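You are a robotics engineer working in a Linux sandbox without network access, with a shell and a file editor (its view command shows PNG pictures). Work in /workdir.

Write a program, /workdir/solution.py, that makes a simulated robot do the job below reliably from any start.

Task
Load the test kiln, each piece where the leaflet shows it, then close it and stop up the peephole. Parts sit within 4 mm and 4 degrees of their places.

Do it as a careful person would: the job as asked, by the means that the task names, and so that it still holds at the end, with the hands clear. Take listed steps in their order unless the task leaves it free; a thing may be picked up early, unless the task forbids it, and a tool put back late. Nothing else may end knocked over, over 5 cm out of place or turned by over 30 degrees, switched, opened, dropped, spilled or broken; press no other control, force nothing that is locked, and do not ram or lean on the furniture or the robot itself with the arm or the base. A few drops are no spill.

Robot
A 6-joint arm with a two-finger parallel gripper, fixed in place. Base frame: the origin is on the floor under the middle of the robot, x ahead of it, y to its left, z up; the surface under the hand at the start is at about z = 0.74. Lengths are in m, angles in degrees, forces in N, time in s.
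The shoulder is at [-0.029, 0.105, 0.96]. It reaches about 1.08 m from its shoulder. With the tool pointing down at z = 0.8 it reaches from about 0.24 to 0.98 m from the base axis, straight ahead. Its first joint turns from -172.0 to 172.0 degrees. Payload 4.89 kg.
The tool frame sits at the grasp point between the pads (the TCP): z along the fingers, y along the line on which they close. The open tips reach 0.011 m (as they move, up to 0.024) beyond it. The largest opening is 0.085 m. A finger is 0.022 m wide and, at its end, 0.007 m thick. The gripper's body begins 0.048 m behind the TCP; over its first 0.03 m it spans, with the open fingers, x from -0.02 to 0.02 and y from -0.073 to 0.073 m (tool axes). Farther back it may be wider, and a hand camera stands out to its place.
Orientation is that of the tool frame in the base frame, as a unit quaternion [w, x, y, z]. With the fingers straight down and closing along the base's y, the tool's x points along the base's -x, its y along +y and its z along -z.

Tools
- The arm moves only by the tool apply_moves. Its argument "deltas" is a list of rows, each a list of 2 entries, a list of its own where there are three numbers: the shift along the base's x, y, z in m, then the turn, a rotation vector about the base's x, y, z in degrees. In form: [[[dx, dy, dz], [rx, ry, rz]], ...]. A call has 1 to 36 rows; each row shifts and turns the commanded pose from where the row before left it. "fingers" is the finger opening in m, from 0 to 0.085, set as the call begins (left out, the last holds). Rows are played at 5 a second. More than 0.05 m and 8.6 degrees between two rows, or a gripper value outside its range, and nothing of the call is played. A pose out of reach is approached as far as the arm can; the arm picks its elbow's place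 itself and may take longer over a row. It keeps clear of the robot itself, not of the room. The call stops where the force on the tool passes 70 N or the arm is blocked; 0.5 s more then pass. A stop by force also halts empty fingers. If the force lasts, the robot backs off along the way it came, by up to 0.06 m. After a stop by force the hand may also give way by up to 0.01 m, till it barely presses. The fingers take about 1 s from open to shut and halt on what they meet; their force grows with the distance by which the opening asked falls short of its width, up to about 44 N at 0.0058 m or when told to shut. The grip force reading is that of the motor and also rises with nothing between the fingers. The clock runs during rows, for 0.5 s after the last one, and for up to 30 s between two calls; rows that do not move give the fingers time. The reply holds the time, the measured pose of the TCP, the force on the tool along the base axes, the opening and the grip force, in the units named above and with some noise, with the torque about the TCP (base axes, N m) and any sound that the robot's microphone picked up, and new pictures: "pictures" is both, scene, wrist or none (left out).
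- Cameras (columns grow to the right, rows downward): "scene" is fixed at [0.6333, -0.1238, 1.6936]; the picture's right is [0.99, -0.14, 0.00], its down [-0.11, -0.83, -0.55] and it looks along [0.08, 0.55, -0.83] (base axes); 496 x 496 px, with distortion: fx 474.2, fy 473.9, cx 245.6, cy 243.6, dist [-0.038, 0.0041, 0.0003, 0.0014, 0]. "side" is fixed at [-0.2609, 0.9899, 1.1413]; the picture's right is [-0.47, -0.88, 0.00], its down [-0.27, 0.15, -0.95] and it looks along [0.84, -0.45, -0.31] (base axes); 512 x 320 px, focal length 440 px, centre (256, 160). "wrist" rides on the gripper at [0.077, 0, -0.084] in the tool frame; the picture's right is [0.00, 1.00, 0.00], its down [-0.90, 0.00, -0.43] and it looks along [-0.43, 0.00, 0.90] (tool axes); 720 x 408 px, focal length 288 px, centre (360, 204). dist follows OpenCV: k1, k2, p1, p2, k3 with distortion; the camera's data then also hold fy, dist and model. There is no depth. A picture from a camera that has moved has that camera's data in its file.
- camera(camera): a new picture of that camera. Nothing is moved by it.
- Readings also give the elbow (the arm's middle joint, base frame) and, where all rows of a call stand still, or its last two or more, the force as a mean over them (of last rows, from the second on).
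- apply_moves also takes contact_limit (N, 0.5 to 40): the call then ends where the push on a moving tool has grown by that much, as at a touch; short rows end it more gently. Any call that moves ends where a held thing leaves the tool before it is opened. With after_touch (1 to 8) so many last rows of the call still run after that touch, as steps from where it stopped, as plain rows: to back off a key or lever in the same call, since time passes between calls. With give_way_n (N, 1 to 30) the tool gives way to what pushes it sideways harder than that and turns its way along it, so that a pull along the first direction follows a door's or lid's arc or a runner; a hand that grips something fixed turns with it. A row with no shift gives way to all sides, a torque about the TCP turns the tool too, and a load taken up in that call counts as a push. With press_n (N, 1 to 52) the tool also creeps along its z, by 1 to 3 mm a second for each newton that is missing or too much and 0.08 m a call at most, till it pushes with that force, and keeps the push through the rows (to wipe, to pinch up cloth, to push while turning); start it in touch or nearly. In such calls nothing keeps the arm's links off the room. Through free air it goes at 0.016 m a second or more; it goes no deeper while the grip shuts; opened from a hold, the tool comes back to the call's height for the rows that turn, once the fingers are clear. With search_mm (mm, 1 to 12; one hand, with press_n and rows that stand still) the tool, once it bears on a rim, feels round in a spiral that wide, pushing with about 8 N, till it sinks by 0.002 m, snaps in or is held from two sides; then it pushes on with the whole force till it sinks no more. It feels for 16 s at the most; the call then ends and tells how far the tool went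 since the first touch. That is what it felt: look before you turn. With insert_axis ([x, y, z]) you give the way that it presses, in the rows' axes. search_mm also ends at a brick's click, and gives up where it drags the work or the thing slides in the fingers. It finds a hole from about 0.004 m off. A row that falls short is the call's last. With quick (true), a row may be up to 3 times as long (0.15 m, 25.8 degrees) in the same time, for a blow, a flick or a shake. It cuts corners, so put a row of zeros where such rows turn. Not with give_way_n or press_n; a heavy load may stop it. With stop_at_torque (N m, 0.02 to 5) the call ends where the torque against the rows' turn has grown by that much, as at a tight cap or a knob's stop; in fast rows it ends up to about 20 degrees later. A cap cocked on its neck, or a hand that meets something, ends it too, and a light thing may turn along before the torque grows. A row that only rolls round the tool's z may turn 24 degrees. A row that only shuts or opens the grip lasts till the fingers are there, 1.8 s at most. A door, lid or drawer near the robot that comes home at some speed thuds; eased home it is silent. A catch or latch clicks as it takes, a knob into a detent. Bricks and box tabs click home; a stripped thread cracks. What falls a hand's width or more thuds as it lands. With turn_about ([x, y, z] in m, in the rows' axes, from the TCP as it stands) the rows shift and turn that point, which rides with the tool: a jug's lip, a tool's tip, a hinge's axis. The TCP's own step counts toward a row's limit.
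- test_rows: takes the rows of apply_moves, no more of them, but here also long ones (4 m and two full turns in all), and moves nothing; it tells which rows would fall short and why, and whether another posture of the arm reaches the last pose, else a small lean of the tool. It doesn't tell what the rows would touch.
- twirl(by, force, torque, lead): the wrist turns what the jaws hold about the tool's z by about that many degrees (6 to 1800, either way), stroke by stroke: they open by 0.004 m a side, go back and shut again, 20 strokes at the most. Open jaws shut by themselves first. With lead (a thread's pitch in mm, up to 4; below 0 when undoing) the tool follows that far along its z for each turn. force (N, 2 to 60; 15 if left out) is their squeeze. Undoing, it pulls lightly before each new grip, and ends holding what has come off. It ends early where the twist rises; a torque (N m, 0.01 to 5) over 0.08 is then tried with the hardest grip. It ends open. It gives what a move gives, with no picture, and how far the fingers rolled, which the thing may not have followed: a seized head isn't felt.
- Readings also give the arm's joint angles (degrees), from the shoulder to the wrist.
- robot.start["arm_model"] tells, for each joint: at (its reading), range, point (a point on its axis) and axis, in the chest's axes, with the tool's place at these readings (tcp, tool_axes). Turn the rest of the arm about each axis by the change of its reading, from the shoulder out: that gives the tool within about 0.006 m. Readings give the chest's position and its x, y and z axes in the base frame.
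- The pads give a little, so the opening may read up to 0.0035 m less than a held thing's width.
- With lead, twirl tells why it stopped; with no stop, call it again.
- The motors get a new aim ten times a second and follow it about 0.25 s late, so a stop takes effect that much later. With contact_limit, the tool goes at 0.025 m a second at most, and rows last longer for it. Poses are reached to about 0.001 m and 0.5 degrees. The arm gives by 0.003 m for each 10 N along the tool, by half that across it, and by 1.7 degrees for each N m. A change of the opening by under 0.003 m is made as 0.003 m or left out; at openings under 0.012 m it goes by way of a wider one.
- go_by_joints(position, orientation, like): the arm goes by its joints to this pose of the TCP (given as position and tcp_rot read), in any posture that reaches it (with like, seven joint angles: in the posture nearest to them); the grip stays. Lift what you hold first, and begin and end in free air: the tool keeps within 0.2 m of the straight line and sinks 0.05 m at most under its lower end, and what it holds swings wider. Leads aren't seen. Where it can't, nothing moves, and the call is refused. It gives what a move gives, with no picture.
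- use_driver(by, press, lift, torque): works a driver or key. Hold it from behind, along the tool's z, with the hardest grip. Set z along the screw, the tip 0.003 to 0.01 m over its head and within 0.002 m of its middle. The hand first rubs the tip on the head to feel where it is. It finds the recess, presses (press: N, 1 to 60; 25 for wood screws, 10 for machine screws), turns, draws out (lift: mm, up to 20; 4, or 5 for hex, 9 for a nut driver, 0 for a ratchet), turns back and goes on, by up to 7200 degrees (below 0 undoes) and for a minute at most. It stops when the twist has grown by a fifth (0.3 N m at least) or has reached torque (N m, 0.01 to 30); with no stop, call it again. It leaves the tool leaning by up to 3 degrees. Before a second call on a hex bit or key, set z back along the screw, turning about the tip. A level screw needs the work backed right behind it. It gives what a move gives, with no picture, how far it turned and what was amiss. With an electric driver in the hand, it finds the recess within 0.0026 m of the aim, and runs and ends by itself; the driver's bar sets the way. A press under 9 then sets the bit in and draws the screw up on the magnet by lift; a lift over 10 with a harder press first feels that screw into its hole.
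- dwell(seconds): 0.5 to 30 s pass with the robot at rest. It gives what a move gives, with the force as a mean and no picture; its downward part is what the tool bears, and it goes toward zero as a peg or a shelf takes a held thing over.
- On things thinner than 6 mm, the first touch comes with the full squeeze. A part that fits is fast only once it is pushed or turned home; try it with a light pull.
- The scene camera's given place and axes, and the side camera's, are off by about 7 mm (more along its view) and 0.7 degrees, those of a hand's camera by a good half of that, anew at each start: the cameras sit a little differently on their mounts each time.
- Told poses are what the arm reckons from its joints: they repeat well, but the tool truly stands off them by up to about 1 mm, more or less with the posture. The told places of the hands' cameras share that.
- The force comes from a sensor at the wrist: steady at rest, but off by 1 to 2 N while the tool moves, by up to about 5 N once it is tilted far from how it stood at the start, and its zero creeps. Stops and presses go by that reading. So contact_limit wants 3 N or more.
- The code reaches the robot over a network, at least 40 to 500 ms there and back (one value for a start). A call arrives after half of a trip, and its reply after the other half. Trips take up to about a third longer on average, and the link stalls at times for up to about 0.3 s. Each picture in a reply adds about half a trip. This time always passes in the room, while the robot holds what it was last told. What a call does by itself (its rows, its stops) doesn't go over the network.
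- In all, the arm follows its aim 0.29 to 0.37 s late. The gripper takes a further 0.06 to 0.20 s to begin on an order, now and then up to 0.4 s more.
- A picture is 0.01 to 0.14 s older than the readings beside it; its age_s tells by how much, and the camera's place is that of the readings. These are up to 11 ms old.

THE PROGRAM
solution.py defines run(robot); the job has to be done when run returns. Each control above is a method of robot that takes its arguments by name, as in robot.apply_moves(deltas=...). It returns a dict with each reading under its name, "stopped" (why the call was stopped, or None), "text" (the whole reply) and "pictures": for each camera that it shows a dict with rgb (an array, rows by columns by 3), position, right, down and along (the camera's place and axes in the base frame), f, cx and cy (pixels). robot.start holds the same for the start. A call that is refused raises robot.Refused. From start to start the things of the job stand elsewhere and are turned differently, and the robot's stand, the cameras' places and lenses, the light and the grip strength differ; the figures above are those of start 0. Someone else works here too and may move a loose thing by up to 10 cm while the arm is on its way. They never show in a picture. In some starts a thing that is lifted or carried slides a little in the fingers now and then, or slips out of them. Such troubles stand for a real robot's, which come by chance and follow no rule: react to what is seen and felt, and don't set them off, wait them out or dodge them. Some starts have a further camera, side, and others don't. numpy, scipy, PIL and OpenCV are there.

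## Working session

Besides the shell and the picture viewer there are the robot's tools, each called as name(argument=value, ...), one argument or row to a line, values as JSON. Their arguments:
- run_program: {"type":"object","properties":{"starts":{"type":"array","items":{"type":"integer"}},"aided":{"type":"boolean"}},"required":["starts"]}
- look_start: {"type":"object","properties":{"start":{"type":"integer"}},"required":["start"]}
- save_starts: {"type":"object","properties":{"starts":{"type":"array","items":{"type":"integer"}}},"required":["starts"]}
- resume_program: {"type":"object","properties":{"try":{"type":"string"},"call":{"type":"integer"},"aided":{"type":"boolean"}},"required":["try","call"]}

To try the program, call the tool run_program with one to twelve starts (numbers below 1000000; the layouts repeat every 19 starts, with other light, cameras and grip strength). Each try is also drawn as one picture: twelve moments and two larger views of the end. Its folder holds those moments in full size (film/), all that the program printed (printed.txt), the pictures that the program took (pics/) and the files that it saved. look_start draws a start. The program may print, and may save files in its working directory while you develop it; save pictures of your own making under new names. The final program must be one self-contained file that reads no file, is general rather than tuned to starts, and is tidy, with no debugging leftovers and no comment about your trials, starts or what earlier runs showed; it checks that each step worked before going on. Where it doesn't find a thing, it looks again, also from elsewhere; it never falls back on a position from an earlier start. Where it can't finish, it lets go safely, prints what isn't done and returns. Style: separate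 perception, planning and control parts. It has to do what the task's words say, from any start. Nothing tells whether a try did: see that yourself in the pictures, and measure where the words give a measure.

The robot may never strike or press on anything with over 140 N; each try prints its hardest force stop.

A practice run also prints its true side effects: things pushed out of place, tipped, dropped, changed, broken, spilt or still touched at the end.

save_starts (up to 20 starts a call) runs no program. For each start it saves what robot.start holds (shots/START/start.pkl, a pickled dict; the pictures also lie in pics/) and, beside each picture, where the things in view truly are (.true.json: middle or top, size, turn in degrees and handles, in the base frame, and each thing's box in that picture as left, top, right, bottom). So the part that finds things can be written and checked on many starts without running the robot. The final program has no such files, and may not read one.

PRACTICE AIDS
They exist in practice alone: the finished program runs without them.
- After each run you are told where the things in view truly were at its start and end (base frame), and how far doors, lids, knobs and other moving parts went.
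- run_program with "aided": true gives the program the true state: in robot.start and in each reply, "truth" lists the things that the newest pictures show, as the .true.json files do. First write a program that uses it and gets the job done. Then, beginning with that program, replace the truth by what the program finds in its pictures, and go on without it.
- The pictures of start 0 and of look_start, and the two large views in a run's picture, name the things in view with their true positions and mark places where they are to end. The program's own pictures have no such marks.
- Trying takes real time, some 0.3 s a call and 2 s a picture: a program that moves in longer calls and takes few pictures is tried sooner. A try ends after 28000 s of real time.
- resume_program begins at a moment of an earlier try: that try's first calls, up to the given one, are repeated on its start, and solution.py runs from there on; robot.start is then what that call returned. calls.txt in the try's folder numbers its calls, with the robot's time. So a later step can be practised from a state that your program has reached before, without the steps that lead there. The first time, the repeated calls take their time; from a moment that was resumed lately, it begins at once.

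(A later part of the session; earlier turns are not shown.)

```bash
cd /workdir && sed -n 1,560p solution.py
```

```text
"""Load the test kiln as its leaflet shows, close it and stop up the peephole.

The file has five parts: geometry, the catalogue of things, perception, planning and control.
Poses are 4 x 4 matrices in the robot's base frame; lengths are in m and angles in degrees.
"""
import contextlib
import copy
import functools
import itertools
from collections import Counter, namedtuple

import cv2
import numpy as np
from scipy.spatial import ConvexHull
from scipy.spatial.transform import Rotation

# ======================================================================================
# Geometry
# ======================================================================================

MM = 0.001
X, Y, Z = np.eye(3)


def shift(vector):
    """The pose that only shifts."""
    pose = np.eye(4)
    pose[:3, 3] = vector
    return pose


def turn(vector, about=(0.0, 0.0, 0.0)):
    """The pose that turns by a rotation vector about a point."""
    pose = np.eye(4)
    pose[:3, :3] = cv2.Rodrigues(np.radians(np.asarray(vector, float)))[0]
    pose[:3, 3] = about - pose[:3, :3] @ about
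    return pose


def standing_at(x, y, z, yaw):
    return shift((x, y, z)) @ turn(yaw * Z)


def inverse(pose):
    result = np.eye(4)
    result[:3, :3] = pose[:3, :3].T
    result[:3, 3] = -pose[:3, :3].T @ pose[:3, 3]
    return result


def apply(pose, points):
    return np.asarray(points) @ pose[:3, :3].T + pose[:3, 3]


def turn_between(start, end):
    """The rotation vector, in base axes, that takes one orientation to another."""
    return Rotation.from_matrix(end[:3, :3] @ start[:3, :3].T).as_rotvec(degrees=True)


def is_near(first, second, distance, angle):
    return length(first[:3, 3] - second[:3, 3]) < distance and length(turn_between(first, second)) < angle


def blend(start, end, share):
    """The pose part way along the straight move from start to end."""
    pose = turn(turn_between(start, end) * share, start[:3, 3]) @ start
    return shift((end[:3, 3] - start[:3, 3]) * share) @ pose


def length(vector):
    return float(np.linalg.norm(vector))


def unit(vectors):
    return vectors / (np.linalg.norm(vectors, axis=-1, keepdims=True) + 1e-12)


def bearing(vector):
    return float(np.degrees(np.arctan2(vector[1], vector[0])))


def angle_between(first, second):
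    return float(np.degrees(np.arccos(np.clip(unit(first) @ unit(second), -1, 1))))


def wrap(angle, period=360):
    """The angle nearest to zero that differs from this one by whole periods."""
    return (angle + period / 2) % period - period / 2


def level_grid(half_x, half_y, cell, z=0.0):
    """Points on a level, in rows along x."""
    x, y = (np.arange(-round(half / cell), round(half / cell) + 1) * cell for half in (half_x, half_y))
    return np.stack(np.broadcast_arrays(x, y[:, None], z), axis=-1)


def box(x, y, z, top=None):
    """Corners of a box from three (low, high) spans in mm; `top` narrows its upper face."""
    faces = ((x, y, z[0]), (*(top or (x, y)), z[1]))
    return MM * np.array([(a, b, c) for xs, ys, c in faces for a in xs for b in ys], float)


def span(size, middle=0.0):
    return middle - size / 2, middle + size / 2


def lathe(profile, sides=36):
    """Corners of a round body about z from (radius, height) pairs in mm."""
    angles = np.arange(sides) * 2 * np.pi / sides
    return MM * np.vstack([np.c_[r * np.cos(angles), r * np.sin(angles), np.full(sides, z)]
                           for r, z in profile])


def circle(radius, x, y, z):
    return lathe([(radius, z)]) + MM * np.array([x, y, 0])


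def rectangle(x, y, z):
    return box(x, y, (z, z))[[0, 1, 3, 2]]


def along_segment(start, end, spacing):
    count = max(1, round(length(end - start) / spacing))
    return start + np.outer((np.arange(count) + 0.5) / count, end - start)


class Solid:
    """A convex body."""

    def __init__(self, corners):
        self.corners = corners
        self.low, self.high = corners.min(axis=0), corners.max(axis=0)
        self.hull = ConvexHull(corners)
        self.planes = np.unique(self.hull.equations.round(6), axis=0)

    def distance(self, points):
        """About how far points lie outside (negative: inside)."""
        return (points @ self.planes[:, :3].T + self.planes[:, 3]).max(axis=-1)

    def hides(self, points, eye, margin):
        """Which sight lines from points to the eye pass through the body, grown by margin."""
        outside = points @ self.planes[:, :3].T + self.planes[:, 3] - margin
        rate = (eye - points) @ self.planes[:, :3].T
        cross = -outside / np.where(np.abs(rate) < 1e-12, 1e-12, rate)
        enter = np.where(rate < 0, cross, 0).max(axis=1, initial=0)
        leave = np.where(rate >= 0, cross, 1).min(axis=1, initial=1)
        return enter < leave

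    def edges(self):
        """Each edge as its two ends and the normals of the two faces that meet there."""
        normals = self.hull.equations[:, :3]
        for face, neighbours in enumerate(self.hull.neighbors):
            for corner, other in enumerate(neighbours):
                if other > face and normals[face] @ normals[other] < 0.99999:
                    ends = self.corners[np.delete(self.hull.simplices[face], corner)]
                    yield ends[0], ends[1], normals[face], normals[other]

    def surface(self, spacing):
        """Points spread over the surface, corners and edges included, with their normals."""
        points, normals = [], []
        for triangle, plane in zip(self.corners[self.hull.simplices], self.hull.equations):
            sides = np.linalg.norm(triangle - np.roll(triangle, 1, axis=0), axis=1)
            count = int(np.ceil(2 * sides.max() / spacing))
            mix = np.array([(i, j, count - i - j) for i in range(count + 1)
                            for j in range(count + 1 - i)]) / count
            points.append(mix @ triangle)
            normals.append(np.tile(plane[:3], (len(mix), 1)))
        points, normals = np.vstack(points), np.vstack(normals)
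        keep = np.unique(np.floor(points / spacing + 0.25), axis=0, return_index=True)[1]
        return points[keep], normals[keep]


# ======================================================================================
# Catalogue: the shapes of the things and of the hand, and what the leaflet asks for
# ======================================================================================

TABLE_Z = 0.74
BODY_EDGE, PAINT_EDGE, PEN_LINE, ROUND_LIP = range(4)  # a round lip shows only where it hides the inside


# Hue, its tolerance and the span of saturation, with the table's grey taken as neutral.
HUES = {"pink": (349, 14, 0.18, 0.58), "red": (7, 13, 0.3, 1), "orange": (14, 8, 0.35, 1),
        "brown": (25, 8, 0.35, 1), "yellow": (49, 13, 0.38, 1), "green": (115, 35, 0.15, 1),
        "blue": (216, 22, 0.2, 1), "purple": (274, 26, 0.15, 1)}


class Shape:
    """A kind of thing, standing on z = 0 of its own frame.

    It is known by its `tinted` solids, which have the `colour`; their section at `level` (mm) is
    sought at the `yaws`. `markings` are (closed outline, face normal, kind of edge), `bulk` is a
    coarse stand-in for all solids, `symmetry` the least turn about z that changes nothing (0: round).
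    """

    def __init__(self, name, colour, level, tinted, plain=(), markings=(), bulk=(), symmetry=360,
                 yaws=None, spacing=3):
        self.name, self.colour, self.level, self.symmetry = name, colour, level * MM, symmetry
        self.yaws = yaws or range(0, symmetry or 1, 10)
        self.tinted = [Solid(corners) for corners in tinted]
        self.solids = self.tinted + [Solid(corners) for corners in plain]
        self.bulk = [Solid(corners) for corners in bulk] or self.solids
        self.corners = np.vstack([solid.corners for solid in self.bulk])
        self.height = self.corners[:, 2].max()
        self.middle = (self.corners.min(axis=0) + self.corners.max(axis=0)) / 2
        self.radius = np.linalg.norm(self.corners[:, :2], axis=1).max()
        self.edges = self._sample_edges(markings, spacing * MM)
        self.skin = self._sample_skin(2 * spacing * MM)
        shells = [solid.surface(3 * spacing * MM)[0] for solid in self.bulk]
        self.shell = np.vstack(shells)
        self.core = np.vstack([shell + share * (shell.mean(axis=0) - shell)
                               for shell in shells for share in (0.3, 0.7)])

    def _exposed(self, points, solid):
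        others = [other.distance(points) for other in self.solids if other is not solid]
        return np.min(others, axis=0) > 0.3 * MM if others else np.ones(len(points), bool)

    def _sample_edges(self, markings, spacing):
        """Rows of point, direction, the two face normals and the kind of edge."""
        def rows(start, end, first, second, kind):
            return [(*point, *unit(end - start), *first, *second, kind)
                    for point in along_segment(start, end, spacing)]

        found = []
        for solid in self.solids:
            own = np.array([row for edge in solid.edges() for row in rows(*edge, BODY_EDGE)])
            found.append(own[self._exposed(own[:, :3], solid)])
        for outline, normal, kind in markings:
            for start, end in zip(outline, np.roll(outline, -1, axis=0)):
                second = np.cross(normal, unit(end - start)) if kind == ROUND_LIP else normal
                found.append(np.array(rows(start, end, normal, second, kind)))
        return np.vstack(found)

    def _sample_skin(self, spacing):
        """Rows of point and normal, well inside the faces that show the colour."""
        found = []
        for solid in self.tinted:
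            points, normals = solid.surface(spacing)
            points += 0.1 * (solid.corners.mean(axis=0) - points) * (1 - np.abs(normals))
            found.append(np.c_[points, normals][self._exposed(points, solid)])
        skin = np.vstack(found)
        return skin[skin[:, 5] > 0.3] if self.colour in ("pale", "buff") else skin


def pot(name, colour, profile, mouth, lip=PAINT_EDGE):
    foot, radius, height = profile[0][0], max(r for r, _ in profile), profile[-1][1]
    return Shape(name, colour, height / 2, [lathe(profile)],
                 markings=[(circle(mouth, 0, 0, height), Z, lip), (circle(foot, 0, 0, 0), -Z, PAINT_EDGE)],
                 bulk=[lathe([(radius, 0), (radius, height)], 16)], symmetry=0)


def peg(profile, x, z, sides=36):
    """A round body along y from (radius, y) pairs in mm."""
    return lathe(profile, sides)[:, [0, 2, 1]] + MM * np.array([x, 0, z])


def tent(name, width):
    """A folded card that stands with its ridge along x."""
    def prism(*outline):
        return MM * np.array([(x, y, z) for x in span(width) for y, z in outline])

    return Shape(name, "pale", 1, [prism((-140, 0), (-90, 0), (-90, 94.6))],
                 [prism((-90, 0), (-90, 94.6), (0, 265), (140, 0))], yaws=range(-40, 41, 4), spacing=10)


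LEDGE, FLOOR = 35, 43
DISH_PROFILE = [(14, 0), (17.5, 3), (20, 7), (21.6, 13), (22.3, 22), (21.8, 22.5)]
PEEPHOLE_RIMS = [(peg([(8, -95)], 36, 74), -Y, PAINT_EDGE), (peg([(8, -73)], 36, 74), Y, PAINT_EDGE)]
FRONT_ARROW = MM * np.array([0, -106, 2])

KILN = Shape(
    "kiln base", "pale", LEDGE - 1, [box(span(190), span(190), (21, LEDGE))],
    [box(span(196), span(196), (0, 21)),
     np.vstack([box(span(144), span(144), (LEDGE, 39)), rectangle(span(136), span(136), FLOOR)])],
    [(circle(16.4, x, 0, FLOOR + 0.4), Z, PEN_LINE) for x in (-31, 31)]
    + [(rectangle(span(120.7), span(17.7, y), FLOOR + 0.4), Z, PEN_LINE) for y in (-50, 50)],
    symmetry=180, spacing=4)
PINK_DISH = pot("pink dish", "pink", DISH_PROFILE, 19)
YELLOW_DISH = pot("yellow dish", "yellow", DISH_PROFILE, 19)
CUP = pot("blue cup", "blue", [(16.6, 0), (18.7, 3), (20.3, 8), (20.3, 37.5), (19.8, 38)], 17)
VASE = pot("green vase", "green",
           [(16.4, 0), (18.2, 4), (20, 10), (21, 18), (19.8, 28), (17, 36), (14.4, 41.2), (13.2, 42)], 11)
BOWL = pot("purple bowl", "purple",
           [(14, 0), (17.5, 4), (20.5, 10), (22.3, 18), (23.1, 27.5), (22.4, 28.2)], 20.5, ROUND_LIP)
PROP = Shape("prop", "brown", 30, [box(span(120), span(18), (0, 38))], symmetry=180)
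SHELF = Shape("shelf", "buff", 7, [box(span(52), span(124), (0, 8))],
              markings=[(circle(21, 0, y, 8.4), Z, PAINT_EDGE) for y in (-33, 33)], symmetry=180)
CONE_PACK = Shape(
    "cone pack", "red", 15,
    [box(span(8, x), span(8), (12, 36), (span(2.5, x), span(2.5))) for x in (-13, 0, 13)],
    [box(span(41.6), span(17.8), (0, 12))],
    bulk=[box(span(42), span(18), (0, 12)), box(span(34), span(8), (12, 36), (span(29), span(3)))],
    symmetry=180, spacing=1.5)
WALL = Shape(
    "wall section", "pale", 109,
    [box(span(190), span(22, y), (0, 110)) for y in (-84, 84)]
    + [box(span(22, x), span(146), (0, 110)) for x in (-84, 84)],
    [box(span(30, x), span(24), (82, 97)) for x in (-110, 110)], PEEPHOLE_RIMS,
    yaws=range(0, 90, 6), spacing=4)
LID = Shape(
    "lid", "black", 45, [lathe([(15.7, 35), (15.7, 50), (14.5, 52)])],
    [box(span(190), span(190), (7, 25)), lathe([(10.4, 25), (10.4, 35)])],
    bulk=[box(span(190), span(190), (7, 25)), box(span(142), span(142), (0, 7)),
          lathe([(16, 25), (16, 52)], 16)], symmetry=90, yaws=[0])
BUNG = Shape(
    "bung", "orange", 14,
    [box(span(23.6), (-24.8, -0.5), (0, 23.6)), peg([(7, -0.5), (7, 22), (5, 25)], 0, 12)],
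    bulk=[box(span(24), (-25, -0.5), (0, 24)), peg([(7, -0.5), (7, 25)], 0, 12, 8)], spacing=1.5)
PEG_MIDDLE = MM * np.array([0, 11, 12])
LEAFLET, PLAN_CARD = tent("leaflet", 420), tent("loading plan", 200)
ON_SIDE, ON_END = turn(90 * X), turn(90 * Y)
FALLS = {PROP: [ON_SIDE, ON_END], CONE_PACK: [ON_SIDE, inverse(ON_SIDE)],  # how they may come to rest
         CUP: [ON_SIDE], VASE: [ON_SIDE]}
FAINT = {BOWL: 0.85, CONE_PACK: 0.92}  # the share of their outlines that isn't lost in their own shade
DROOP = {WALL: 0.025, LID: 0.012}  # how much lower they may hang once they have slid in the fingers
DECKS = {PROP: 38, SHELF: 8.7, WALL: 110, LID: 25}  # the heights (mm) at which they can bear a piece


class Step:
    """A step of the leaflet: a piece and its place (mm) in the kiln's frame.

    That frame has x to the right and y to the back, away from the red arrow. A piece that goes
    in snugly has an `engagement` (mm); one that `covers` others shuts them off from the hand.
    `slack` is the distance (mm) and the turn that are let pass, as the camera measures them.
    """

    def __init__(self, shape, place, engagement=0, covers=False, slack=(2, 2)):
        self.shape, self.place = shape, shift(MM * np.array(place))
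        self.engagement, self.covers = engagement * MM, covers
        self.slack = np.array(slack) * (MM, 1)


PROP_TOP, SHELF_TOP, LID_SEAT = FLOOR + 38, FLOOR + 46.7, LEDGE + 103
WALL_STEP = Step(WALL, (0, 0, LEDGE), engagement=8, covers=True)
STEPS = [Step(PINK_DISH, (-31, 0, FLOOR)), Step(YELLOW_DISH, (31, 0, FLOOR)),
         Step(PROP, (0, 50.5, FLOOR)), Step(PROP, (0, -50.5, FLOOR)),
         Step(SHELF, (-35, 0, PROP_TOP), covers=True), Step(SHELF, (35, 0, PROP_TOP)),
         Step(VASE, (35, 33, SHELF_TOP)), Step(CUP, (-35, 33, SHELF_TOP)),
         Step(CONE_PACK, (35, -33, SHELF_TOP)), Step(BOWL, (-35, -33, SHELF_TOP)),
         WALL_STEP, Step(LID, (0, 0, LID_SEAT), covers=True, slack=(2.4, 2)),
         Step(BUNG, (36, -95, LEDGE + 62), engagement=25, slack=(3.2, 5))]

WIDEST_OPENING = 0.085
CAMERA_AT = np.array([0.077, 0.0, -0.084])
CAMERA_ALONG = unit(np.array([-0.43, 0.0, 0.903]))
FOREARM = np.vstack([Solid(part).surface(20 * MM)[0] for part in (
    lathe([(40, -250), (40, 0)], 12), peg([(15, -57), (30, -47), (40, -25), (40, 175)], 0, 0, 12))])


def finger_reach(opening):
    """How far the fingertips stand beyond the TCP; they swing forward as they close."""
    return 0.92 * np.sqrt(0.0572 ** 2 - (opening / 2 - 0.0049) ** 2) - 0.0286


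@functools.cache
def fingers(opening_mm):
    """The solids of both fingers and their linkage, in the tool frame."""
    inner, tip = opening_mm / 2, finger_reach(opening_mm * MM) / MM

    def slab(half_width, outline):
        return MM * np.array([(x, y, z) for x in (-half_width, half_width) for y, z in outline])

    parts = [slab(11, [(inner, tip), (inner + 7.5, tip), (inner + 7.5, tip - 38), (inner, tip - 38)]),
             slab(8, [(inner + 7, tip - 1), (inner + 15, tip - 16), (inner + 16, tip - 38),
                      (inner + 7, tip - 38)]),
             slab(14, [(inner + 1, tip - 38), (inner + 17, tip - 34), (inner + 33, tip - 47),
                       (inner + 33, tip - 57), (inner + 1, tip - 52)]),
             slab(20, [(inner + 1, tip - 46), (inner + 31, tip - 52), (inner / 2 + 52, -76),
                       (36, -92), (6, -80)])]
    return [Solid(part * (1, side, 1)) for part in parts for side in (1, -1)]


@functools.cache
def hand_points(opening_mm):
    """Points all over the hand, its camera and the wrist, in the tool frame."""
    camera = apply(shift(CAMERA_AT) @ turn(-25.5 * Y), box(span(34), span(50), (-32, 4)))
    body = [lathe([(39, -190), (39, -90), (32, -62)], 12), lathe([(60, -300), (60, -190)], 12),
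            box((0, 80), span(30), (-135, -110)), box((-61, -30), span(50), (-130, -80)), camera]
    return np.vstack([solid.surface(6 * MM if i < 4 else 10 * MM)[0]
                      for i, solid in enumerate(fingers(opening_mm))]
                     + [Solid(part).surface(14 * MM)[0] for part in body])


# ======================================================================================
# Perception
# ======================================================================================

class Thing:
    """A shape at a pose."""

    def __init__(self, shape, pose):
        self.shape, self.pose = shape, pose

    @property
    def middle(self):
        return apply(self.pose, self.shape.middle)

    @property
    def corners(self):
        return apply(self.pose, self.shape.corners)

    @property
    def shell(self):
        return apply(self.pose, self.shape.shell)

    @property
    def bottom(self):
        return self.corners[:, 2].min()

    @property
    def top(self):
        return self.corners[:, 2].max()

    @property
    def rolls(self):
        """Whether it is a round thing on its side."""
        return not self.shape.symmetry and abs(self.pose[2, 2]) < 0.7

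    def moved(self, change):
        return Thing(self.shape, change @ self.pose)

    def resting(self, level):
        """The thing as it would rest on a level, on the side that it has most nearly down."""
        up = max(np.vstack([self.pose[:3, :3].T, -self.pose[:3, :3].T]), key=lambda axis: axis[2])
        square = self.moved(turn(angle_between(up, Z) * unit(np.cross(up, Z)), self.middle))
        return square.moved(shift((level - square.bottom) * Z))


def aligned(thing, pose):
    """The same thing, described by the one of its like poses that lies nearest to this pose."""
    ahead = thing.pose[:3, :3].T @ pose[:3, :2]
    yaw = bearing((ahead[0, 0] + ahead[1, 1], ahead[1, 0] - ahead[0, 1]))
    if thing.shape.symmetry:
        yaw -= wrap(yaw, thing.shape.symmetry)
    return Thing(thing.shape, thing.pose @ turn(yaw * Z))


def offset(thing, pose):
    """How far a thing is from a pose: the distance of its middle, and the turn."""
    return np.array([length(thing.middle - apply(pose, thing.shape.middle)),
                     length(turn_between(aligned(thing, pose).pose, pose))])


def clearance(points, things, above=-np.inf):
    """The least gap, up to 0.05 m, between points and those parts of things that rise above a level."""
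    gap = 0.05
    for thing in things:
        local = apply(inverse(thing.pose), points)
        for solid in thing.shape.bulk:
            near = ((local > solid.low - gap) & (local < solid.high + gap)).all(axis=1)
            if near.any() and apply(thing.pose, solid.corners)[:, 2].max() > above:
                gap = min(gap, solid.distance(local[near]).min())
    return gap


def can_clash(thing, other):
    """All shapes shut each other out, except that the bung goes into the wall section."""
    return (thing.shape, other.shape) != (BUNG, WALL)


def overlaps(thing, others):
    """Whether much of a thing would lie within the others."""
    core = apply(thing.pose, thing.shape.core)
    return clearance(core, [other for other in others if can_clash(thing, other)]) < -2 * MM


def sample(image, pixels):
    """The image's values at (column, row) places, interpolated."""
    flat = (np.reshape(pixels, (-1, 2)) - 0.5).astype(np.float32)
    width = 1024
    padded = np.zeros((len(flat) // width + 1, width, 2), np.float32)
    padded.reshape(-1, 2)[:len(flat)] = flat
    values = cv2.remap(image, padded, None, cv2.INTER_LINEAR, borderMode=cv2.BORDER_REPLICATE)
    return values.reshape(-1, *image.shape[2:])[:len(flat)].reshape(*pixels.shape[:-1], *image.shape[2:])


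class Lens:
    """A camera: its told seat on what carries it, how it truly sits there, and how grey looks to it."""

    def __init__(self, picture, carrier=np.eye(4)):
        told = shift(picture["position"])
        told[:3, :3] = Rotation.from_matrix(
            np.c_[picture["right"], picture["down"], picture["along"]]).as_matrix()
        self.seat = inverse(carrier) @ told
        self.mount = np.eye(4)
        self.grey = np.full(3, 110.0)


class View:
    """One picture with its camera; for the hand's camera also the tool's pose and opening."""

    def __init__(self, picture, lens, tool=np.eye(4), opening=None):
        rgb = np.asarray(picture["rgb"])
        self.focal = np.array([picture["f"], picture.get("fy", picture["f"])])
        self.centre = np.array([picture["cx"], picture["cy"]])
        if picture.get("dist") is not None:
            matrix = np.vstack([np.c_[np.diag(self.focal), self.centre - 0.5], Z])
            rgb = cv2.undistort(rgb, matrix, np.asarray(picture["dist"], float))
        self.image = cv2.GaussianBlur(rgb.astype(np.float32), (0, 0), 0.7)
        self.size = np.array(rgb.shape[1::-1])
        self.lens, self.tool = lens, tool
        self.fingers = [] if opening is None else fingers(round(opening / MM))

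    @property
    def camera(self):
        return self.tool @ self.lens.seat @ self.lens.mount

    @property
    def eye(self):
        return self.camera[:3, 3]

    def project(self, points):
        local = apply(inverse(self.camera), points)
        return local[..., :2] / np.maximum(local[..., 2:], 1e-3) * self.focal + self.centre

    def on_level(self, pixels, z):
        """Where the sight lines of pixels meet the level z (very far away if they don't)."""
        flat = (np.asarray(pixels, float) - self.centre) / self.focal
        rays = np.concatenate([flat, np.ones_like(flat[..., :1])], axis=-1) @ self.camera[:3, :3].T
        return self.eye + rays * (z - self.eye[2]) / np.minimum(rays[..., 2:], -1e-3)

    def pixel_size(self, point):
        return max(apply(inverse(self.camera), point)[2], 0.03) / self.focal[0]

    def frames(self, pixels, border=3):
        return ((pixels > border) & (pixels < self.size - border)).all(axis=-1)

    def shows(self, points, others=()):
        """Which points lie in the picture, hidden neither by the fingers nor by other things."""
        seen = self.frames(self.project(points))
        blockers = [(self.tool, self.fingers, 1.2 * MM)] if self.fingers else []
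        blockers += [(other.pose, other.shape.bulk, -0.8 * MM) for other in others]
        for pose, solids, margin in blockers:
            back = inverse(pose)
            local, eye = apply(back, points), apply(back, self.eye)
            for solid in solids:
                seen[seen] = ~solid.hides(local[seen], eye, margin)
        return seen

    def tint(self, colour):
        """How surely each pixel has this colour (0 to 1)."""
        hue, saturation, value = self.shades
        if colour == "pale":
            return np.clip((value - 1.1) / 0.4, 0, 1) * (saturation < 0.48)
        if colour == "buff":
            tan = (np.abs(hue - 40) < 14) & (saturation > 0.17)
            return np.clip((value - 1.5) / 0.3, tan, 1) * (saturation < 0.45)
        if colour == "black":
            return np.clip((0.9 - value) / 0.35, 0, 1) * (saturation < 0.25)
        middle, tolerance, least, most = HUES[colour]
        return np.float32((np.abs(wrap(hue - middle)) < tolerance) & (saturation > least)
                          & (saturation < most) & (value > 0.25))

    def shades(self):
        return cv2.split(cv2.cvtColor(np.float32((self.image + 3) / self.lens.grey), cv2.COLOR_RGB2HSV))

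    def clear(self):
        """1 for the pixels that look down past the fingers."""
        pixels = np.stack(np.meshgrid(*map(np.arange, self.size)), axis=-1)
```

```bash
cd /workdir && sed -n 560,1130p solution.py
```

```text
        pixels = np.stack(np.meshgrid(*map(np.arange, self.size)), axis=-1)
        mask = np.float32(np.linalg.norm(self.on_level(pixels, TABLE_Z) - self.eye, axis=-1) < 2)
        for solid in self.fingers:
            outline = cv2.convexHull(np.int32(self.project(apply(self.tool, solid.corners)).clip(-5e3, 5e3)))
            cv2.fillConvexPoly(mask, outline, 0)
        return cv2.erode(mask, np.ones((7, 7)))

    def from_above(self, values, grid):
        """Pixel values laid out on a grid of level points; 0 where the view doesn't show them."""
        steps = np.c_[grid[0, 1] - grid[0, 0], grid[1, 0] - grid[0, 0], grid[0, 0] - self.eye]
        matrix = np.vstack([np.c_[np.diag(self.focal), self.centre - 0.5], Z]) @ self.camera[:3, :3].T @ steps
        return cv2.warpPerspective(values * self.clear, matrix, grid.shape[1::-1],
                                   flags=cv2.INTER_LINEAR | cv2.WARP_INVERSE_MAP)

    def edge_maps(self):
        """How clear an edge runs through each pixel (0 to 1), for eight directions."""
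        scale = self.image.mean(axis=2, keepdims=True) + 25
        across = cv2.Sobel(self.image, cv2.CV_32F, 1, 0) / 4 / scale
        down = cv2.Sobel(self.image, cv2.CV_32F, 0, 1) / 4 / scale
        xx, xy, yy = (across * across).sum(axis=2), (across * down).sum(axis=2), (down * down).sum(axis=2)
        strength = np.sqrt(xx + yy)
        clarity = strength / (strength + 0.12)
        direction = 0.5 * np.arctan2(2 * xy, xx - yy)
        return np.stack([cv2.GaussianBlur(clarity * np.cos(direction - k * np.pi / 8) ** 8, (0, 0), 0.8)
                         for k in range(8)])


class Outline:
    """The edges of a thing that a view should show, as points with their normals in the picture."""

    def __init__(self, thing, view, others=(), most=None):
        rows = thing.shape.edges
        eye = apply(inverse(thing.pose), view.eye)
        sight = unit(eye - rows[:, :3])
        first, second = (sight * rows[:, 6:9]).sum(axis=1), (sight * rows[:, 9:12]).sum(axis=1)
        sharp = np.where(rows[:, 12] == BODY_EDGE, (rows[:, 6:9] * rows[:, 9:12]).sum(axis=1) < 0.6,
                         rows[:, 12] != ROUND_LIP)
        wanted = ((first > 0) != (second > 0)) | (sharp & (first > 0.12) & (second > 0.12))
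        rows = rows[wanted & (np.abs((sight * rows[:, 3:6]).sum(axis=1)) < 0.93)]
        if most and len(rows) > most:
            rows = rows[np.linspace(0, len(rows) - 1, most).astype(int)]
        if len(thing.shape.solids) > 1:
            for solid in thing.shape.solids:
                rows = rows[~solid.hides(rows[:, :3], eye, -0.3 * MM)]
        whole = max(len(rows), 1)
        rows = rows[view.shows(apply(thing.pose, rows[:, :3]), others)]
        self.view, self.share = view, len(rows) / whole
        self.local, self.kinds = rows[:, :3], rows[:, 12]
        self.pixels = view.project(apply(thing.pose, self.local))
        ahead = view.project(apply(thing.pose, self.local + 0.1 * MM * rows[:, 3:6]))
        self.normals = unit(ahead - self.pixels)[:, ::-1] * (-1, 1)

    def match(self, reach):
        """Find the picture's edge near each point: its offset in pixels and its clarity (0 to 1)."""
        steps = np.arange(-np.ceil(reach) - 2.5, np.ceil(reach) + 2.6, 0.5)
        across = self.pixels[:, None] + steps[:, None] * self.normals[:, None]
        beside = self.normals[:, None, ::-1] * (-1, 1)
        profile = sum(sample(self.view.image, across + side * beside) for side in (-1, 0, 1)) / 3
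        step = np.linalg.norm(profile[:, 6:-2] - profile[:, 2:-6], axis=2)
        dip = 2 * ((profile[:, 8:] + profile[:, :-8]) / 2 - profile[:, 4:-4]).mean(axis=2).clip(0)
        strength = np.where(self.kinds[:, None] == PEN_LINE, dip, step)
        strength /= profile.mean(axis=(1, 2))[:, None] + 25
        before, here, after = strength[:, :-2], strength[:, 1:-1], strength[:, 2:]
        clarity = np.where((here >= before) & (here > after), here ** 2 / (here ** 2 + 0.07 ** 2), 0)
        offsets = steps[5:-5] + 0.25 * (before - after) / np.minimum(before - 2 * here + after, -1e-9)
        merit = clarity * np.sqrt(here) * np.exp(-0.5 * (steps[5:-5] / reach) ** 2)
        best = np.arange(len(merit)), merit.argmax(axis=1)
        return np.where(clarity[best] > 0, offsets[best], 0), clarity[best]

    def support(self):
        """How well the picture bears out each point (0 to 1)."""
        offsets, clarity = self.match(1.5)
        return clarity * np.exp(-0.5 * (offsets / 0.9) ** 2)

    def misfit(self, pose):
        """How far the points move along their normals if the thing is at this pose."""
        return ((self.view.project(apply(pose, self.local)) - self.pixels) * self.normals).sum(axis=1)


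def nudge(steps):
    """A small pose from three shifts in mm and three turns in degrees."""
    return shift(steps[:3] * MM) @ turn(steps[3:])


def solve_step(outlines, reach, misfits, amounts, spreads):
    """One robust least-squares step that brings outlines onto the edges of their pictures.

    `misfits(amounts)` gives the outlines' moves; `spreads` tell how far each amount may stray.
    """
    offsets, clarity = np.concatenate([outline.match(reach) for outline in outlines], axis=1)
    now = misfits(amounts)
    slopes = np.stack([(misfits(amounts + 0.01 * axis) - now) / 0.01 for axis in np.eye(len(amounts))], 1)
    stiffness = np.diag(2.0 / np.square(spreads))
    change = np.zeros(len(amounts))
    for scale in (reach, reach / 2, reach / 4, reach / 4):
        weights = clarity / (1 + ((offsets - now - slopes @ change) / max(scale, 0.4)) ** 2)
        weighted = slopes.T * weights
        change = np.linalg.solve(weighted @ slopes + stiffness,
                                 weighted @ (offsets - now) - stiffness @ amounts)
    return amounts + change


# How far a fit may stray along and about each axis (mm, degrees).
STANDING = np.array([30, 30, 0.5, 0.01, 0.01, 30])
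PERCHED = np.array([10, 10, 6, 6, 6, 10])
IN_FINGERS = np.array([6, 1, 4, 1, 8, 1])
ASKEW = np.array([6, 1, 6, 3, 8, 5])
IN_PEEPHOLE = np.array([2, 2, 1, 2, 10, 1])


def refine(thing, views, others=(), spreads=STANDING, axes=None, reaches=(4, 3, 2, 1.5)):
    """Fit a thing to the edges in the views; the spreads hold along the given axes, else the base's."""
    pivot = shift(thing.middle) if axes is None else axes

    def pose_for(amounts):
        return pivot @ nudge(amounts) @ inverse(pivot) @ thing.pose

    amounts = np.zeros(6)
    for reach in reaches:
        outlines = [Outline(Thing(thing.shape, pose_for(amounts)), view, others) for view in views]
        outlines = [outline for outline in outlines if len(outline.local) > 5]
        if outlines:
            amounts = solve_step(
                outlines, reach,
                lambda tried: np.concatenate([o.misfit(pose_for(tried)) for o in outlines]),
                amounts, spreads)
    return Thing(thing.shape, pose_for(amounts))


def edge_support(thing, view, others=()):
    """The share of a thing's expected edges that the picture has, and the share in view at all."""
    outline = Outline(thing, view, others)
    return (float(outline.support().mean()), outline.share) if len(outline.local) >= 10 else (0.0, 0.0)


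def search(thing, view, extent, swing, others=(), plane=np.eye(4)):
    """The best of a grid of shifts (up to `extent`) and turns (up to `swing`) in a frame's x-y plane."""
    step = 1.6 * view.pixel_size(thing.middle)
    shifts = level_grid(extent, extent, step).reshape(-1, 3) @ plane[:3, :3].T
    turns = 1 + 2 * int(np.ceil(np.radians(swing) * thing.shape.radius / (1.5 * step)))
    best, best_merit = thing, 0
    for angle in np.linspace(-swing, swing, turns):
        pose = turn(angle * plane[:3, 2], thing.middle) @ thing.pose
        outline = Outline(Thing(thing.shape, pose), view, others, most=150)
        if len(outline.local) < 10:
            continue
        pixels = view.project(apply(pose, outline.local) + shifts[:, None])
        columns, rows = pixels.astype(int).clip(0, view.size - 1).transpose(2, 0, 1)
        bins = np.round(np.arctan2(*outline.normals.T[::-1]) * 8 / np.pi).astype(int) % 8
        merits = (view.edge_maps[bins, rows, columns] * view.frames(pixels)).mean(axis=1)
        if merits.max() > best_merit:
            best, best_merit = Thing(thing.shape, shift(shifts[merits.argmax()]) @ pose), merits.max()
    return best


def calibrate(kiln, views):
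    """Fit the kiln base and the hand camera's seat on its mount together; gives the base."""
    lens = views[0].lens
    spreads = np.array([100, 100, 3, 0.01, 0.01, 30, 5, 5, 9, 0.8, 0.8, 0.8])

    def adopt(amounts):
        lens.mount = nudge(amounts[6:])
        return Thing(KILN, kiln.pose @ nudge(amounts[:6]))

    def misfits(amounts):
        pose = adopt(amounts).pose
        return np.concatenate([outline.misfit(pose) for outline in outlines])

    amounts = np.zeros(12)
    views = [view for view in views if Outline(kiln, view).share > 0.3]
    fits = [refine(search(adopt(amounts), view, 0.025, 2), [view], (), PERCHED) for view in views]
    for reach in (5, 4, 3, 2, 1.5):
        outlines = [Outline(fit, view) for fit, view in zip(fits, views)]
        amounts = solve_step(outlines, reach, misfits, amounts, spreads)
        fits = [adopt(amounts)] * len(views)
    return adopt(amounts)


def guess_kiln(view, hand):
    """Guesses at the kiln base with their edge support, best first: evenly bright squares of its
    size, in darker surroundings, on the side of the robot where the hand is."""
    cell, half = 0.006, 200
    axis = np.arange(-half, half + 1) * cell
    grid = np.stack([*np.meshgrid(axis, axis), np.full((len(axis),) * 2, LEDGE * MM)], axis=-1)
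    light = np.log(view.image.mean(axis=2) + 20)
    guesses = []
    for yaw in range(0, 90, 6):
        points = apply(standing_at(0, 0, TABLE_Z, yaw), grid)
        pixels = view.project(points)
        flat = sample(light, pixels)
        core, near, wide = (cv2.blur(flat, (size, size)) for size in (27, 35, 43))
        ring = (wide * 43 ** 2 - near * 35 ** 2) / (43 ** 2 - 35 ** 2)
        merit = core - ring - 0.7 * np.sqrt(np.abs(cv2.blur(flat ** 2, (27, 27)) - core ** 2))
        distance = np.linalg.norm(points[..., :2], axis=-1)
        behind = unit(points[..., :2]) @ unit(hand[:2]) < 0
        merit[~view.frames(pixels, 10) | (distance > 1.1) | (distance < 0.3) | behind] = -1
        peaks = (merit >= cv2.dilate(merit, np.ones((21, 21)))) & (merit > 0.1)
        guesses += [(value, *point[:2], yaw) for value, point in zip(merit[peaks], points[peaks])]
    kept = []
    for value, x, y, yaw in sorted(guesses, reverse=True):
        if len(kept) < 4 and all(length(other.pose[:2, 3] - (x, y)) > 0.08 for _, _, other in kept):
            rough = [search(Thing(KILN, standing_at(x, y, TABLE_Z, yaw + more)), view, 0.02, 9)
                     for more in (0, 90)]
            supports = [edge_support(refine(kiln, [view], (), PERCHED), view)[0] for kiln in rough]
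            kept.append((value * max(supports), max(supports), refine(rough[np.argmax(supports)], [view])))
    return [entry[1:] for entry in sorted(kept, key=lambda entry: -entry[0])]


def face_front(kiln, views):
    """Turn the square base by quarter turns until its red arrow marks the front."""
    def merit(pose):
        spots = apply(pose, FRONT_ARROW + MM * np.array([(0, 0, 0), (3, 2, 0), (-3, 2, 0)]))
        redness = [0.0]
        for view in views:
            if view.shows(spots, [Thing(KILN, pose)]).all():
                red, green, blue = (sample(view.image, view.project(spots)) / view.lens.grey).T + 0.05
                redness.append(np.median(np.log(2 * red / (green + blue))))
        marks = np.mean([edge_support(Thing(KILN, pose), view)[0] for view in views])
        return np.mean(sorted(redness)[-3:]) + 3 * marks + 0.3 * pose[:2, 1] @ unit(pose[:2, 3])

    return Thing(KILN, max((kiln.pose @ turn(yaw * Z) for yaw in (0, 90, 180, 270)), key=merit))


def measure_grey(kiln, views):
    """How the table around the kiln looks to the camera."""
    points = apply(kiln.pose, level_grid(0.3, 0.15, 0.01)).reshape(-1, 3)
    seen = [sample(view.image, view.project(points[view.shows(points, [kiln])])) for view in views]
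    return np.median(np.vstack(seen), axis=0) + 3


def table_ends(kiln, worktop, views):
    """Where the table ends, along the kiln's x: at the first long edges left and right of the worktop."""
    local = level_grid(1, 0.15, 2 * MM) - 0.05 * Y
    grid, across = apply(kiln.pose, local), 4 * MM * kiln.pose[:3, 0]
    total = count = 0
    for view in views:
        left, right = (sample(view.image, view.project(grid + side * across)) for side in (-1, 1))
        step = np.linalg.norm(left - right, axis=2) / (left.mean(axis=2) + 25)
        seen = view.from_above(1, grid)
        total, count = total + seen * step / (step + 0.12), count + seen
    clarity = np.median(total / np.maximum(count, 1), axis=0)
    clarity -= cv2.blur(clarity[None], (41, 1))[0]
    ends = []
    for side, corner in zip((-1, 1), worktop):
        outward = side * local[0, :, 0]
        beyond = outward > min(side * corner[0], 0.9)
        ends.append(side * outward[beyond & (clarity >= 0.65 * clarity[beyond].max())].min())
    return ends


def colour_support(thing, view, others=()):
    """The share of a thing's coloured faces that shows that colour, less the share around it."""
    shape, tint = thing.shape, view.tint(thing.shape.colour)
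    points, normals = apply(thing.pose, shape.skin[:, :3]), shape.skin[:, 3:] @ thing.pose[:3, :3].T
    points = points[(unit(view.eye - points) * normals).sum(axis=1) > 0.3]
    points = points[view.shows(points, others)]
    if len(points) < 3:
        return 0.5
    inside = sample(tint, view.project(points)).mean()
    if shape.colour not in HUES:
        return float(inside)
    pixels = view.project(thing.corners).clip(-5e3, 5e3)
    body = cv2.fillConvexPoly(np.zeros(tint.shape, np.uint8), cv2.convexHull(np.int32(pixels)), 1)
    ring = cv2.dilate(body, np.ones((19, 19))) > cv2.dilate(body, np.ones((7, 7)))
    return float(max(0, inside - tint[ring].sum() / max(ring.sum(), 1)))


def likeness(thing, views, others=()):
    """How well the views bear out a thing, from 0 to 1."""
    total = weight = 0.0
    for view in views:
        edges, share = edge_support(thing, view, others)
        if share > 0.15:
            total += share ** 2 * edges * min(1.0, 1.6 * colour_support(thing, view, others))
            weight += share ** 2
    return total / max(weight, 0.1) / FAINT.get(thing.shape, 1)


@functools.cache
def postures(shape):
    """A shape at the origin in each way that it may rest, with the level of its coloured section."""
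    things = [Thing(shape, pose).resting(0) for pose in (np.eye(4), *FALLS.get(shape, ()))]
    return [(thing, apply(thing.pose, shape.level * Z)[2]) for thing in things]


@functools.cache
def footprint(model, level, yaw, cell):
    """A filter that answers to a thing's coloured section, turned by yaw, in bare surroundings."""
    solids = model.shape.tinted
    corners = apply(model.pose, np.vstack([solid.corners for solid in solids]))
    half = np.linalg.norm(corners[:, :2], axis=1).max() + 7 * cell
    points = apply(inverse(turn(yaw * Z) @ model.pose), level_grid(half, half, cell, level))
    gap = np.min([solid.distance(points) for solid in solids], axis=0)
    inside, around = gap <= 0, (gap > 2 * cell) & (gap < 6 * cell)
    return np.float32(inside / inside.sum() - around / around.sum())


def spots(model, level, views, area):
    """Rough places, in a model's posture, at which the views agree on its colour, likeliest first."""
    shape, (frame, half_x, half_y) = model.shape, area
    cell = float(np.clip(shape.radius / 20, 2 * MM, 6 * MM))
    grid = apply(frame, level_grid(half_x, half_y, cell, level))
    evidence = (sum(view.from_above(view.tint(shape.colour), grid) for view in views)
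                / np.maximum(sum(view.from_above(1, grid) for view in views), 1))
    kernels = (footprint(model, level, yaw, cell) for yaw in shape.yaws)
    merits = np.stack([cv2.filter2D(evidence, -1, each, borderType=cv2.BORDER_CONSTANT) for each in kernels])
    best, yaws = merits.max(axis=0), np.take(shape.yaws, merits.argmax(axis=0))
    best[best < cv2.dilate(best, np.ones((15, 15)))] = 0
    while best.max() > 0.12:
        row, column = peak = np.unravel_index(best.argmax(), best.shape)
        best[max(row - 10, 0):row + 11, max(column - 10, 0):column + 11] = 0
        yield model.moved(shift(grid[peak] - level * Z - frame[:3, 3]) @ frame @ turn(yaws[peak] * Z))


def settle(guess, views, others=(), extent=8 * MM, swing=12):
    """Fit a standing thing near a guess: coarsely in the best view, then finely in all that show it."""
    shares = np.array([Outline(guess, view, others, most=100).share for view in views])
    if shares.max() < 0.15:
        return guess
    best = views[np.argmax(shares ** 2 / [view.pixel_size(guess.middle) for view in views])]
    rough = search(guess, best, extent, swing if guess.shape.symmetry or guess.rolls else 0, others)
    showing = [view for view, share in zip(views, shares) if share > 0.1]
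    return refine(rough, showing, others, reaches=(3, 2, 1.5))


def face_peephole(wall, views, others=()):
    """Turn the wall section by quarter turns to fit its handles and peephole; also gives by what margin."""
    def merit(thing):
        outlines = [Outline(thing, view, others) for view in views]
        return sum(np.where(outline.kinds == PAINT_EDGE, 1.0, 0.3) @ (outline.support() - 0.2)
                   for outline in outlines if len(outline.local))

    turned = [Thing(WALL, wall.pose @ turn(yaw * Z)) for yaw in (0, 90, 180, 270)]
    merits = np.array([merit(thing) for thing in turned])
    return turned[merits.argmax()], np.diff(np.sort(merits))[-1]


def find(shape, views, area, others=(), count=6):
    """Things of this shape that stand or lie in the area, as (likeness, thing), likeliest first."""
    found = []
    for model, level in postures(shape):
        free = (spot for spot in spots(model, level, views, area) if not overlaps(spot, others))
        yaws = range(0, 360, 24 if model.rolls else 180 if shape is BUNG else 360)
        for spot, yaw in itertools.product(itertools.islice(free, 2 if model.rolls else count), yaws):
            thing = settle(spot.moved(turn(yaw * Z, spot.middle)), views, others,
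                           max(8 * MM, shape.radius / 8), 45 if shape is LID else 12)
            if shape is WALL:
                thing = face_peephole(thing, views, others)[0]
            if not overlaps(thing, others):
                found.append((likeness(thing, views, others), thing))
    return sorted(found, key=lambda entry: -entry[0])


LIKELY, CLEARLY_BETTER = 0.5, 0.12


def likeliest(things, views, others, measure=likeness):
    """The thing that the views bear out best, with its likeness; a later one has to be clearly better."""
    best, best_score = None, -1.0
    for thing in things:
        score = measure(thing, views, others)
        if score > best_score + CLEARLY_BETTER:
            best, best_score = thing, score
    return best, best_score


def held_likeness(thing, views, others):
    """The likeness of a thing in the fingers.

    The wall section lies in the hand's shade, so only its edges count, and they have to fit both ways.
    """
    if thing.shape is not WALL:
        return likeness(thing, views, others)
    outline = Outline(thing, views[0], others)
    if len(outline.local) < 10:
        return 0.0
    support, across = outline.support(), np.abs(outline.normals[:, 1]) > 0.7
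    means = [(support[group].sum() + 2 * support.mean()) / (group.sum() + 2) for group in (across, ~across)]
    return float(np.sqrt(np.prod(means)))


class Scene:
    """What is believed to stand where. `lost` has the last known poses of pieces that have gone.

    `worktop` is the part of the table in use, as two corners, and `ends` its ends; both in the kiln's frame.
    """

    def __init__(self, kiln):
        self.kiln, self.worktop, self.ends = kiln, None, (-1.0, 1.0)
        self.cards, self.pieces, self.lost = [], [], []

    @property
    def things(self):
        return [self.kiln, *self.cards, *self.pieces]

    @property
    def level(self):
        return self.kiln.pose[2, 3]

    @property
    def missing(self):
        """The shapes that are not accounted for, the large ones first."""
        wanted = Counter(step.shape for step in STEPS) - Counter(piece.shape for piece in self.pieces)
        return sorted(wanted.elements(), key=lambda shape: -shape.radius)

    def without(self, piece):
        scene = copy.copy(self)
        scene.pieces = [other for other in self.pieces if other is not piece]
        return scene

    def replace(self, piece, seen):
        """Believe a piece to be as it was seen or, with None, to be lost."""
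        self.pieces = self.without(piece).pieces
        if seen:
            self.pieces.append(seen)
        else:
            self.lost.append(piece)

    def target(self, step):
        """Where a step's piece belongs; the lid and the bung go by the wall section as it sits."""
        wall = step.shape in (LID, BUNG) and self.placed(WALL_STEP)
        return (wall.pose @ inverse(WALL_STEP.place) if wall else self.kiln.pose) @ step.place

    def fills(self, piece, step):
        return piece.shape is step.shape and (offset(piece, self.target(step)) < step.slack).all()

    def placed(self, step):
        """The piece that sits in a step's place, or None."""
        return next((piece for piece in self.pieces if self.fills(piece, step)), None)

    def open_steps(self):
        return [step for step in STEPS if not self.placed(step)]

    def next_step(self):
        return next(iter(self.open_steps()), None)

    def piece_for(self, step):
        """The nearest piece that would do for a step and has no place yet, or None."""
        taken = [self.placed(other) for other in STEPS]
        free = [piece for piece in self.pieces if piece.shape is step.shape and piece not in taken]
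        return min(free, key=lambda piece: offset(piece, self.target(step))[0], default=None)

    def take_stock(self, views):
        """The first look round: the pieces, the cards, the part of the table in use, and its ends."""
        self.find_missing(views)
        for shape in (LEAFLET, PLAN_CARD):
            found = find(shape, views, next(self.areas(shape)), self.things)
            self.cards += [card for score, card in found[:1] if score > 0.8 * LIKELY]
        corners = np.vstack([thing.corners for thing in (self.kiln, *self.pieces)])
        local = apply(inverse(self.kiln.pose), corners)[:, :2]
        self.worktop = local.min(axis=0), local.max(axis=0)
        self.ends = table_ends(self.kiln, self.worktop, views)

    def areas(self, shape):
        """Where a shape may stand, as (frame, half width, half depth): the table, then on other things."""
        yield self.kiln.pose, 0.75, 0.5
        levels = {FLOOR * MM} | {step.place[2, 3] for step in STEPS if step.shape is shape}
        for level in sorted(levels):
            yield shift(level * Z) @ self.kiln.pose, 0.14, 0.14
        for piece in self.pieces:
            deck = DECKS.get(piece.shape)
            if deck:
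                yield (standing_at(*piece.middle[:2], piece.bottom + deck * MM, 0),
                       piece.shape.radius, piece.shape.radius)

    def find_missing(self, views):
        for shape in self.missing:
            best, best_score = None, LIKELY
            for area in self.areas(shape):
                for score, thing in find(shape, views, area, self.things)[:1]:
                    if score > 0.4 * LIKELY:
                        perched = refine(thing, views, self.things, PERCHED, reaches=(8, 6, 4, 3, 2, 1.5))
                        thing, score = likeliest([thing, perched], views, self.things)
                    if score > best_score and not overlaps(thing, self.things):
                        best, best_score = thing, score
                if best_score > LIKELY + CLEARLY_BETTER:
                    break
            self.pieces += [best] if best else []

    def tell_ends(self, piece, views):
        """Decide which way round a fallen pot lies, or whether it stands after all."""
        others = self.without(piece).things
        guesses = [piece.moved(turn(yaw * Z, piece.middle)) for yaw in range(0, 360, 30)]
        guesses.append(Thing(piece.shape, standing_at(*piece.middle[:2], piece.bottom, 0)))
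        fits = [settle(guess, views, others) for guess in guesses]
        self.replace(piece, max(fits, key=lambda fit: likeness(fit, views, others)))

    def squared(self, piece):
        """The piece as it would rest on the nearest level that can bear it."""
        levels = [frame[2, 3] for frame, _, _ in self.without(piece).areas(piece.shape)]
        return piece.resting(min(levels, key=lambda z: abs(z - piece.bottom)))

    def doubts(self, piece, views, plainly, held=None):
        """Whether views that show a piece speak against its believed pose.

        Past a held piece, only a view that shows most of it counts.
        """
        least, slack = (0.7 * LIKELY, (5 * MM, 5)) if plainly else (LIKELY, (1.5 * MM, 1.5))
        others, share = self.without(piece).things + ([held] if held else []), 0.7 if held else 0.25
        views = [view for view in views if Outline(piece, view, others, most=100).share > share]
        seen, score = likeliest([piece, settle(piece, views, others)], views, others) if views else (piece, 1)
        return score < least or (offset(seen, piece.pose) > slack).any()

    def sight(self, piece, views, least=LIKELY):
        """Measure a piece anew near its believed pose; gives it as it is seen, or None."""
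        others = self.without(piece).things
        square = self.squared(piece)
        near = [settle(square, views, others, *scope) for scope in ((0, 0), (8 * MM, 12), (20 * MM, 12))]
        fits = [max(near, key=lambda fit: likeness(fit, views, others))]
        if not is_near(square.pose, piece.pose, MM, 1):
            fits.append(settle(piece, views, others))
        if len(views) > 1:
            fits += [refine(fit, views, others, PERCHED) for fit in fits]
        seen, score = likeliest(fits, views, others)
        seen = seen if score > least else None
        self.replace(piece, seen)
        return seen


class Hold:
    """A piece in the fingers, posed in the tool frame and followed there by the hand's camera."""

    def __init__(self, thing, width):
        self.thing, self.width = thing, width
        self.seen = None

    @staticmethod
    def slides(thing, view, others):
        """Guesses at how a held thing has moved: along the pads, twisted, askew, or sunk on its far side."""
        tcp, pads = view.tool[:3, 3], view.tool @ turn(90 * X)
        extent = max(14 * MM, thing.shape.radius / 7)
        for guess in (thing, search(thing, view, 0, 15, others, plane=view.tool)):
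            yield search(guess, view, extent, 15, others, plane=pads)
        yield refine(thing, [view], others, ASKEW, view.tool, reaches=(30, 20, 12, 8, 6, 4, 3))
        for sag in (3, 6, 9) if thing.shape is WALL else ():
            sunk = thing.moved(turn(sag * unit(np.cross(Z, thing.middle - tcp)), tcp))
            yield refine(search(sunk, view, extent, 5, others, plane=pads), [view], others, ASKEW, view.tool,
                         reaches=(12, 8, 6, 4, 3))

    def watch(self, view, others):
        """Follow any slide since the last picture, and give the piece's likeness.

        The first picture only tells how the piece looks in the fingers.
        """
        before = (self.seen or self.thing).moved(view.tool)
        guesses = [before, *self.slides(before, view, others)] if self.seen else [before]
        fits = [refine(guess, [view], others, IN_FINGERS, view.tool) for guess in guesses]
        best, score = likeliest([before, *fits] if self.seen else fits, [view], others, held_likeness)
        seen = best.moved(inverse(view.tool))
        if self.seen is None:
            self.seen = seen
        elif score > 0.5 * LIKELY:
            self.thing, self.seen = self.thing.moved(seen.pose @ inverse(self.seen.pose)), seen
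        return score
# ======================================================================================
# Planning
# ======================================================================================

class Kinematics:
    """The six joints of the arm, in the posture that it starts in (elbow up, wrist outward)."""

    def __init__(self, start):
        model = start["arm_model"]
        point, axis = np.array(model["point"]), np.array(model["axis"])
        self.hub = np.array(start["chest position"]) + point[0]
        self.upper = length(np.cross(point[3] - point[1], axis[1]))
        self.fore = length(np.cross(point[4] - point[3], axis[1]))
        self.aside = (point[5] - point[0]) @ axis[1]
        self.wrist = (point[5] - point[6]) @ axis[5]
        self.hand = (np.array(model["tcp"]) - point[5]) @ axis[6]
```

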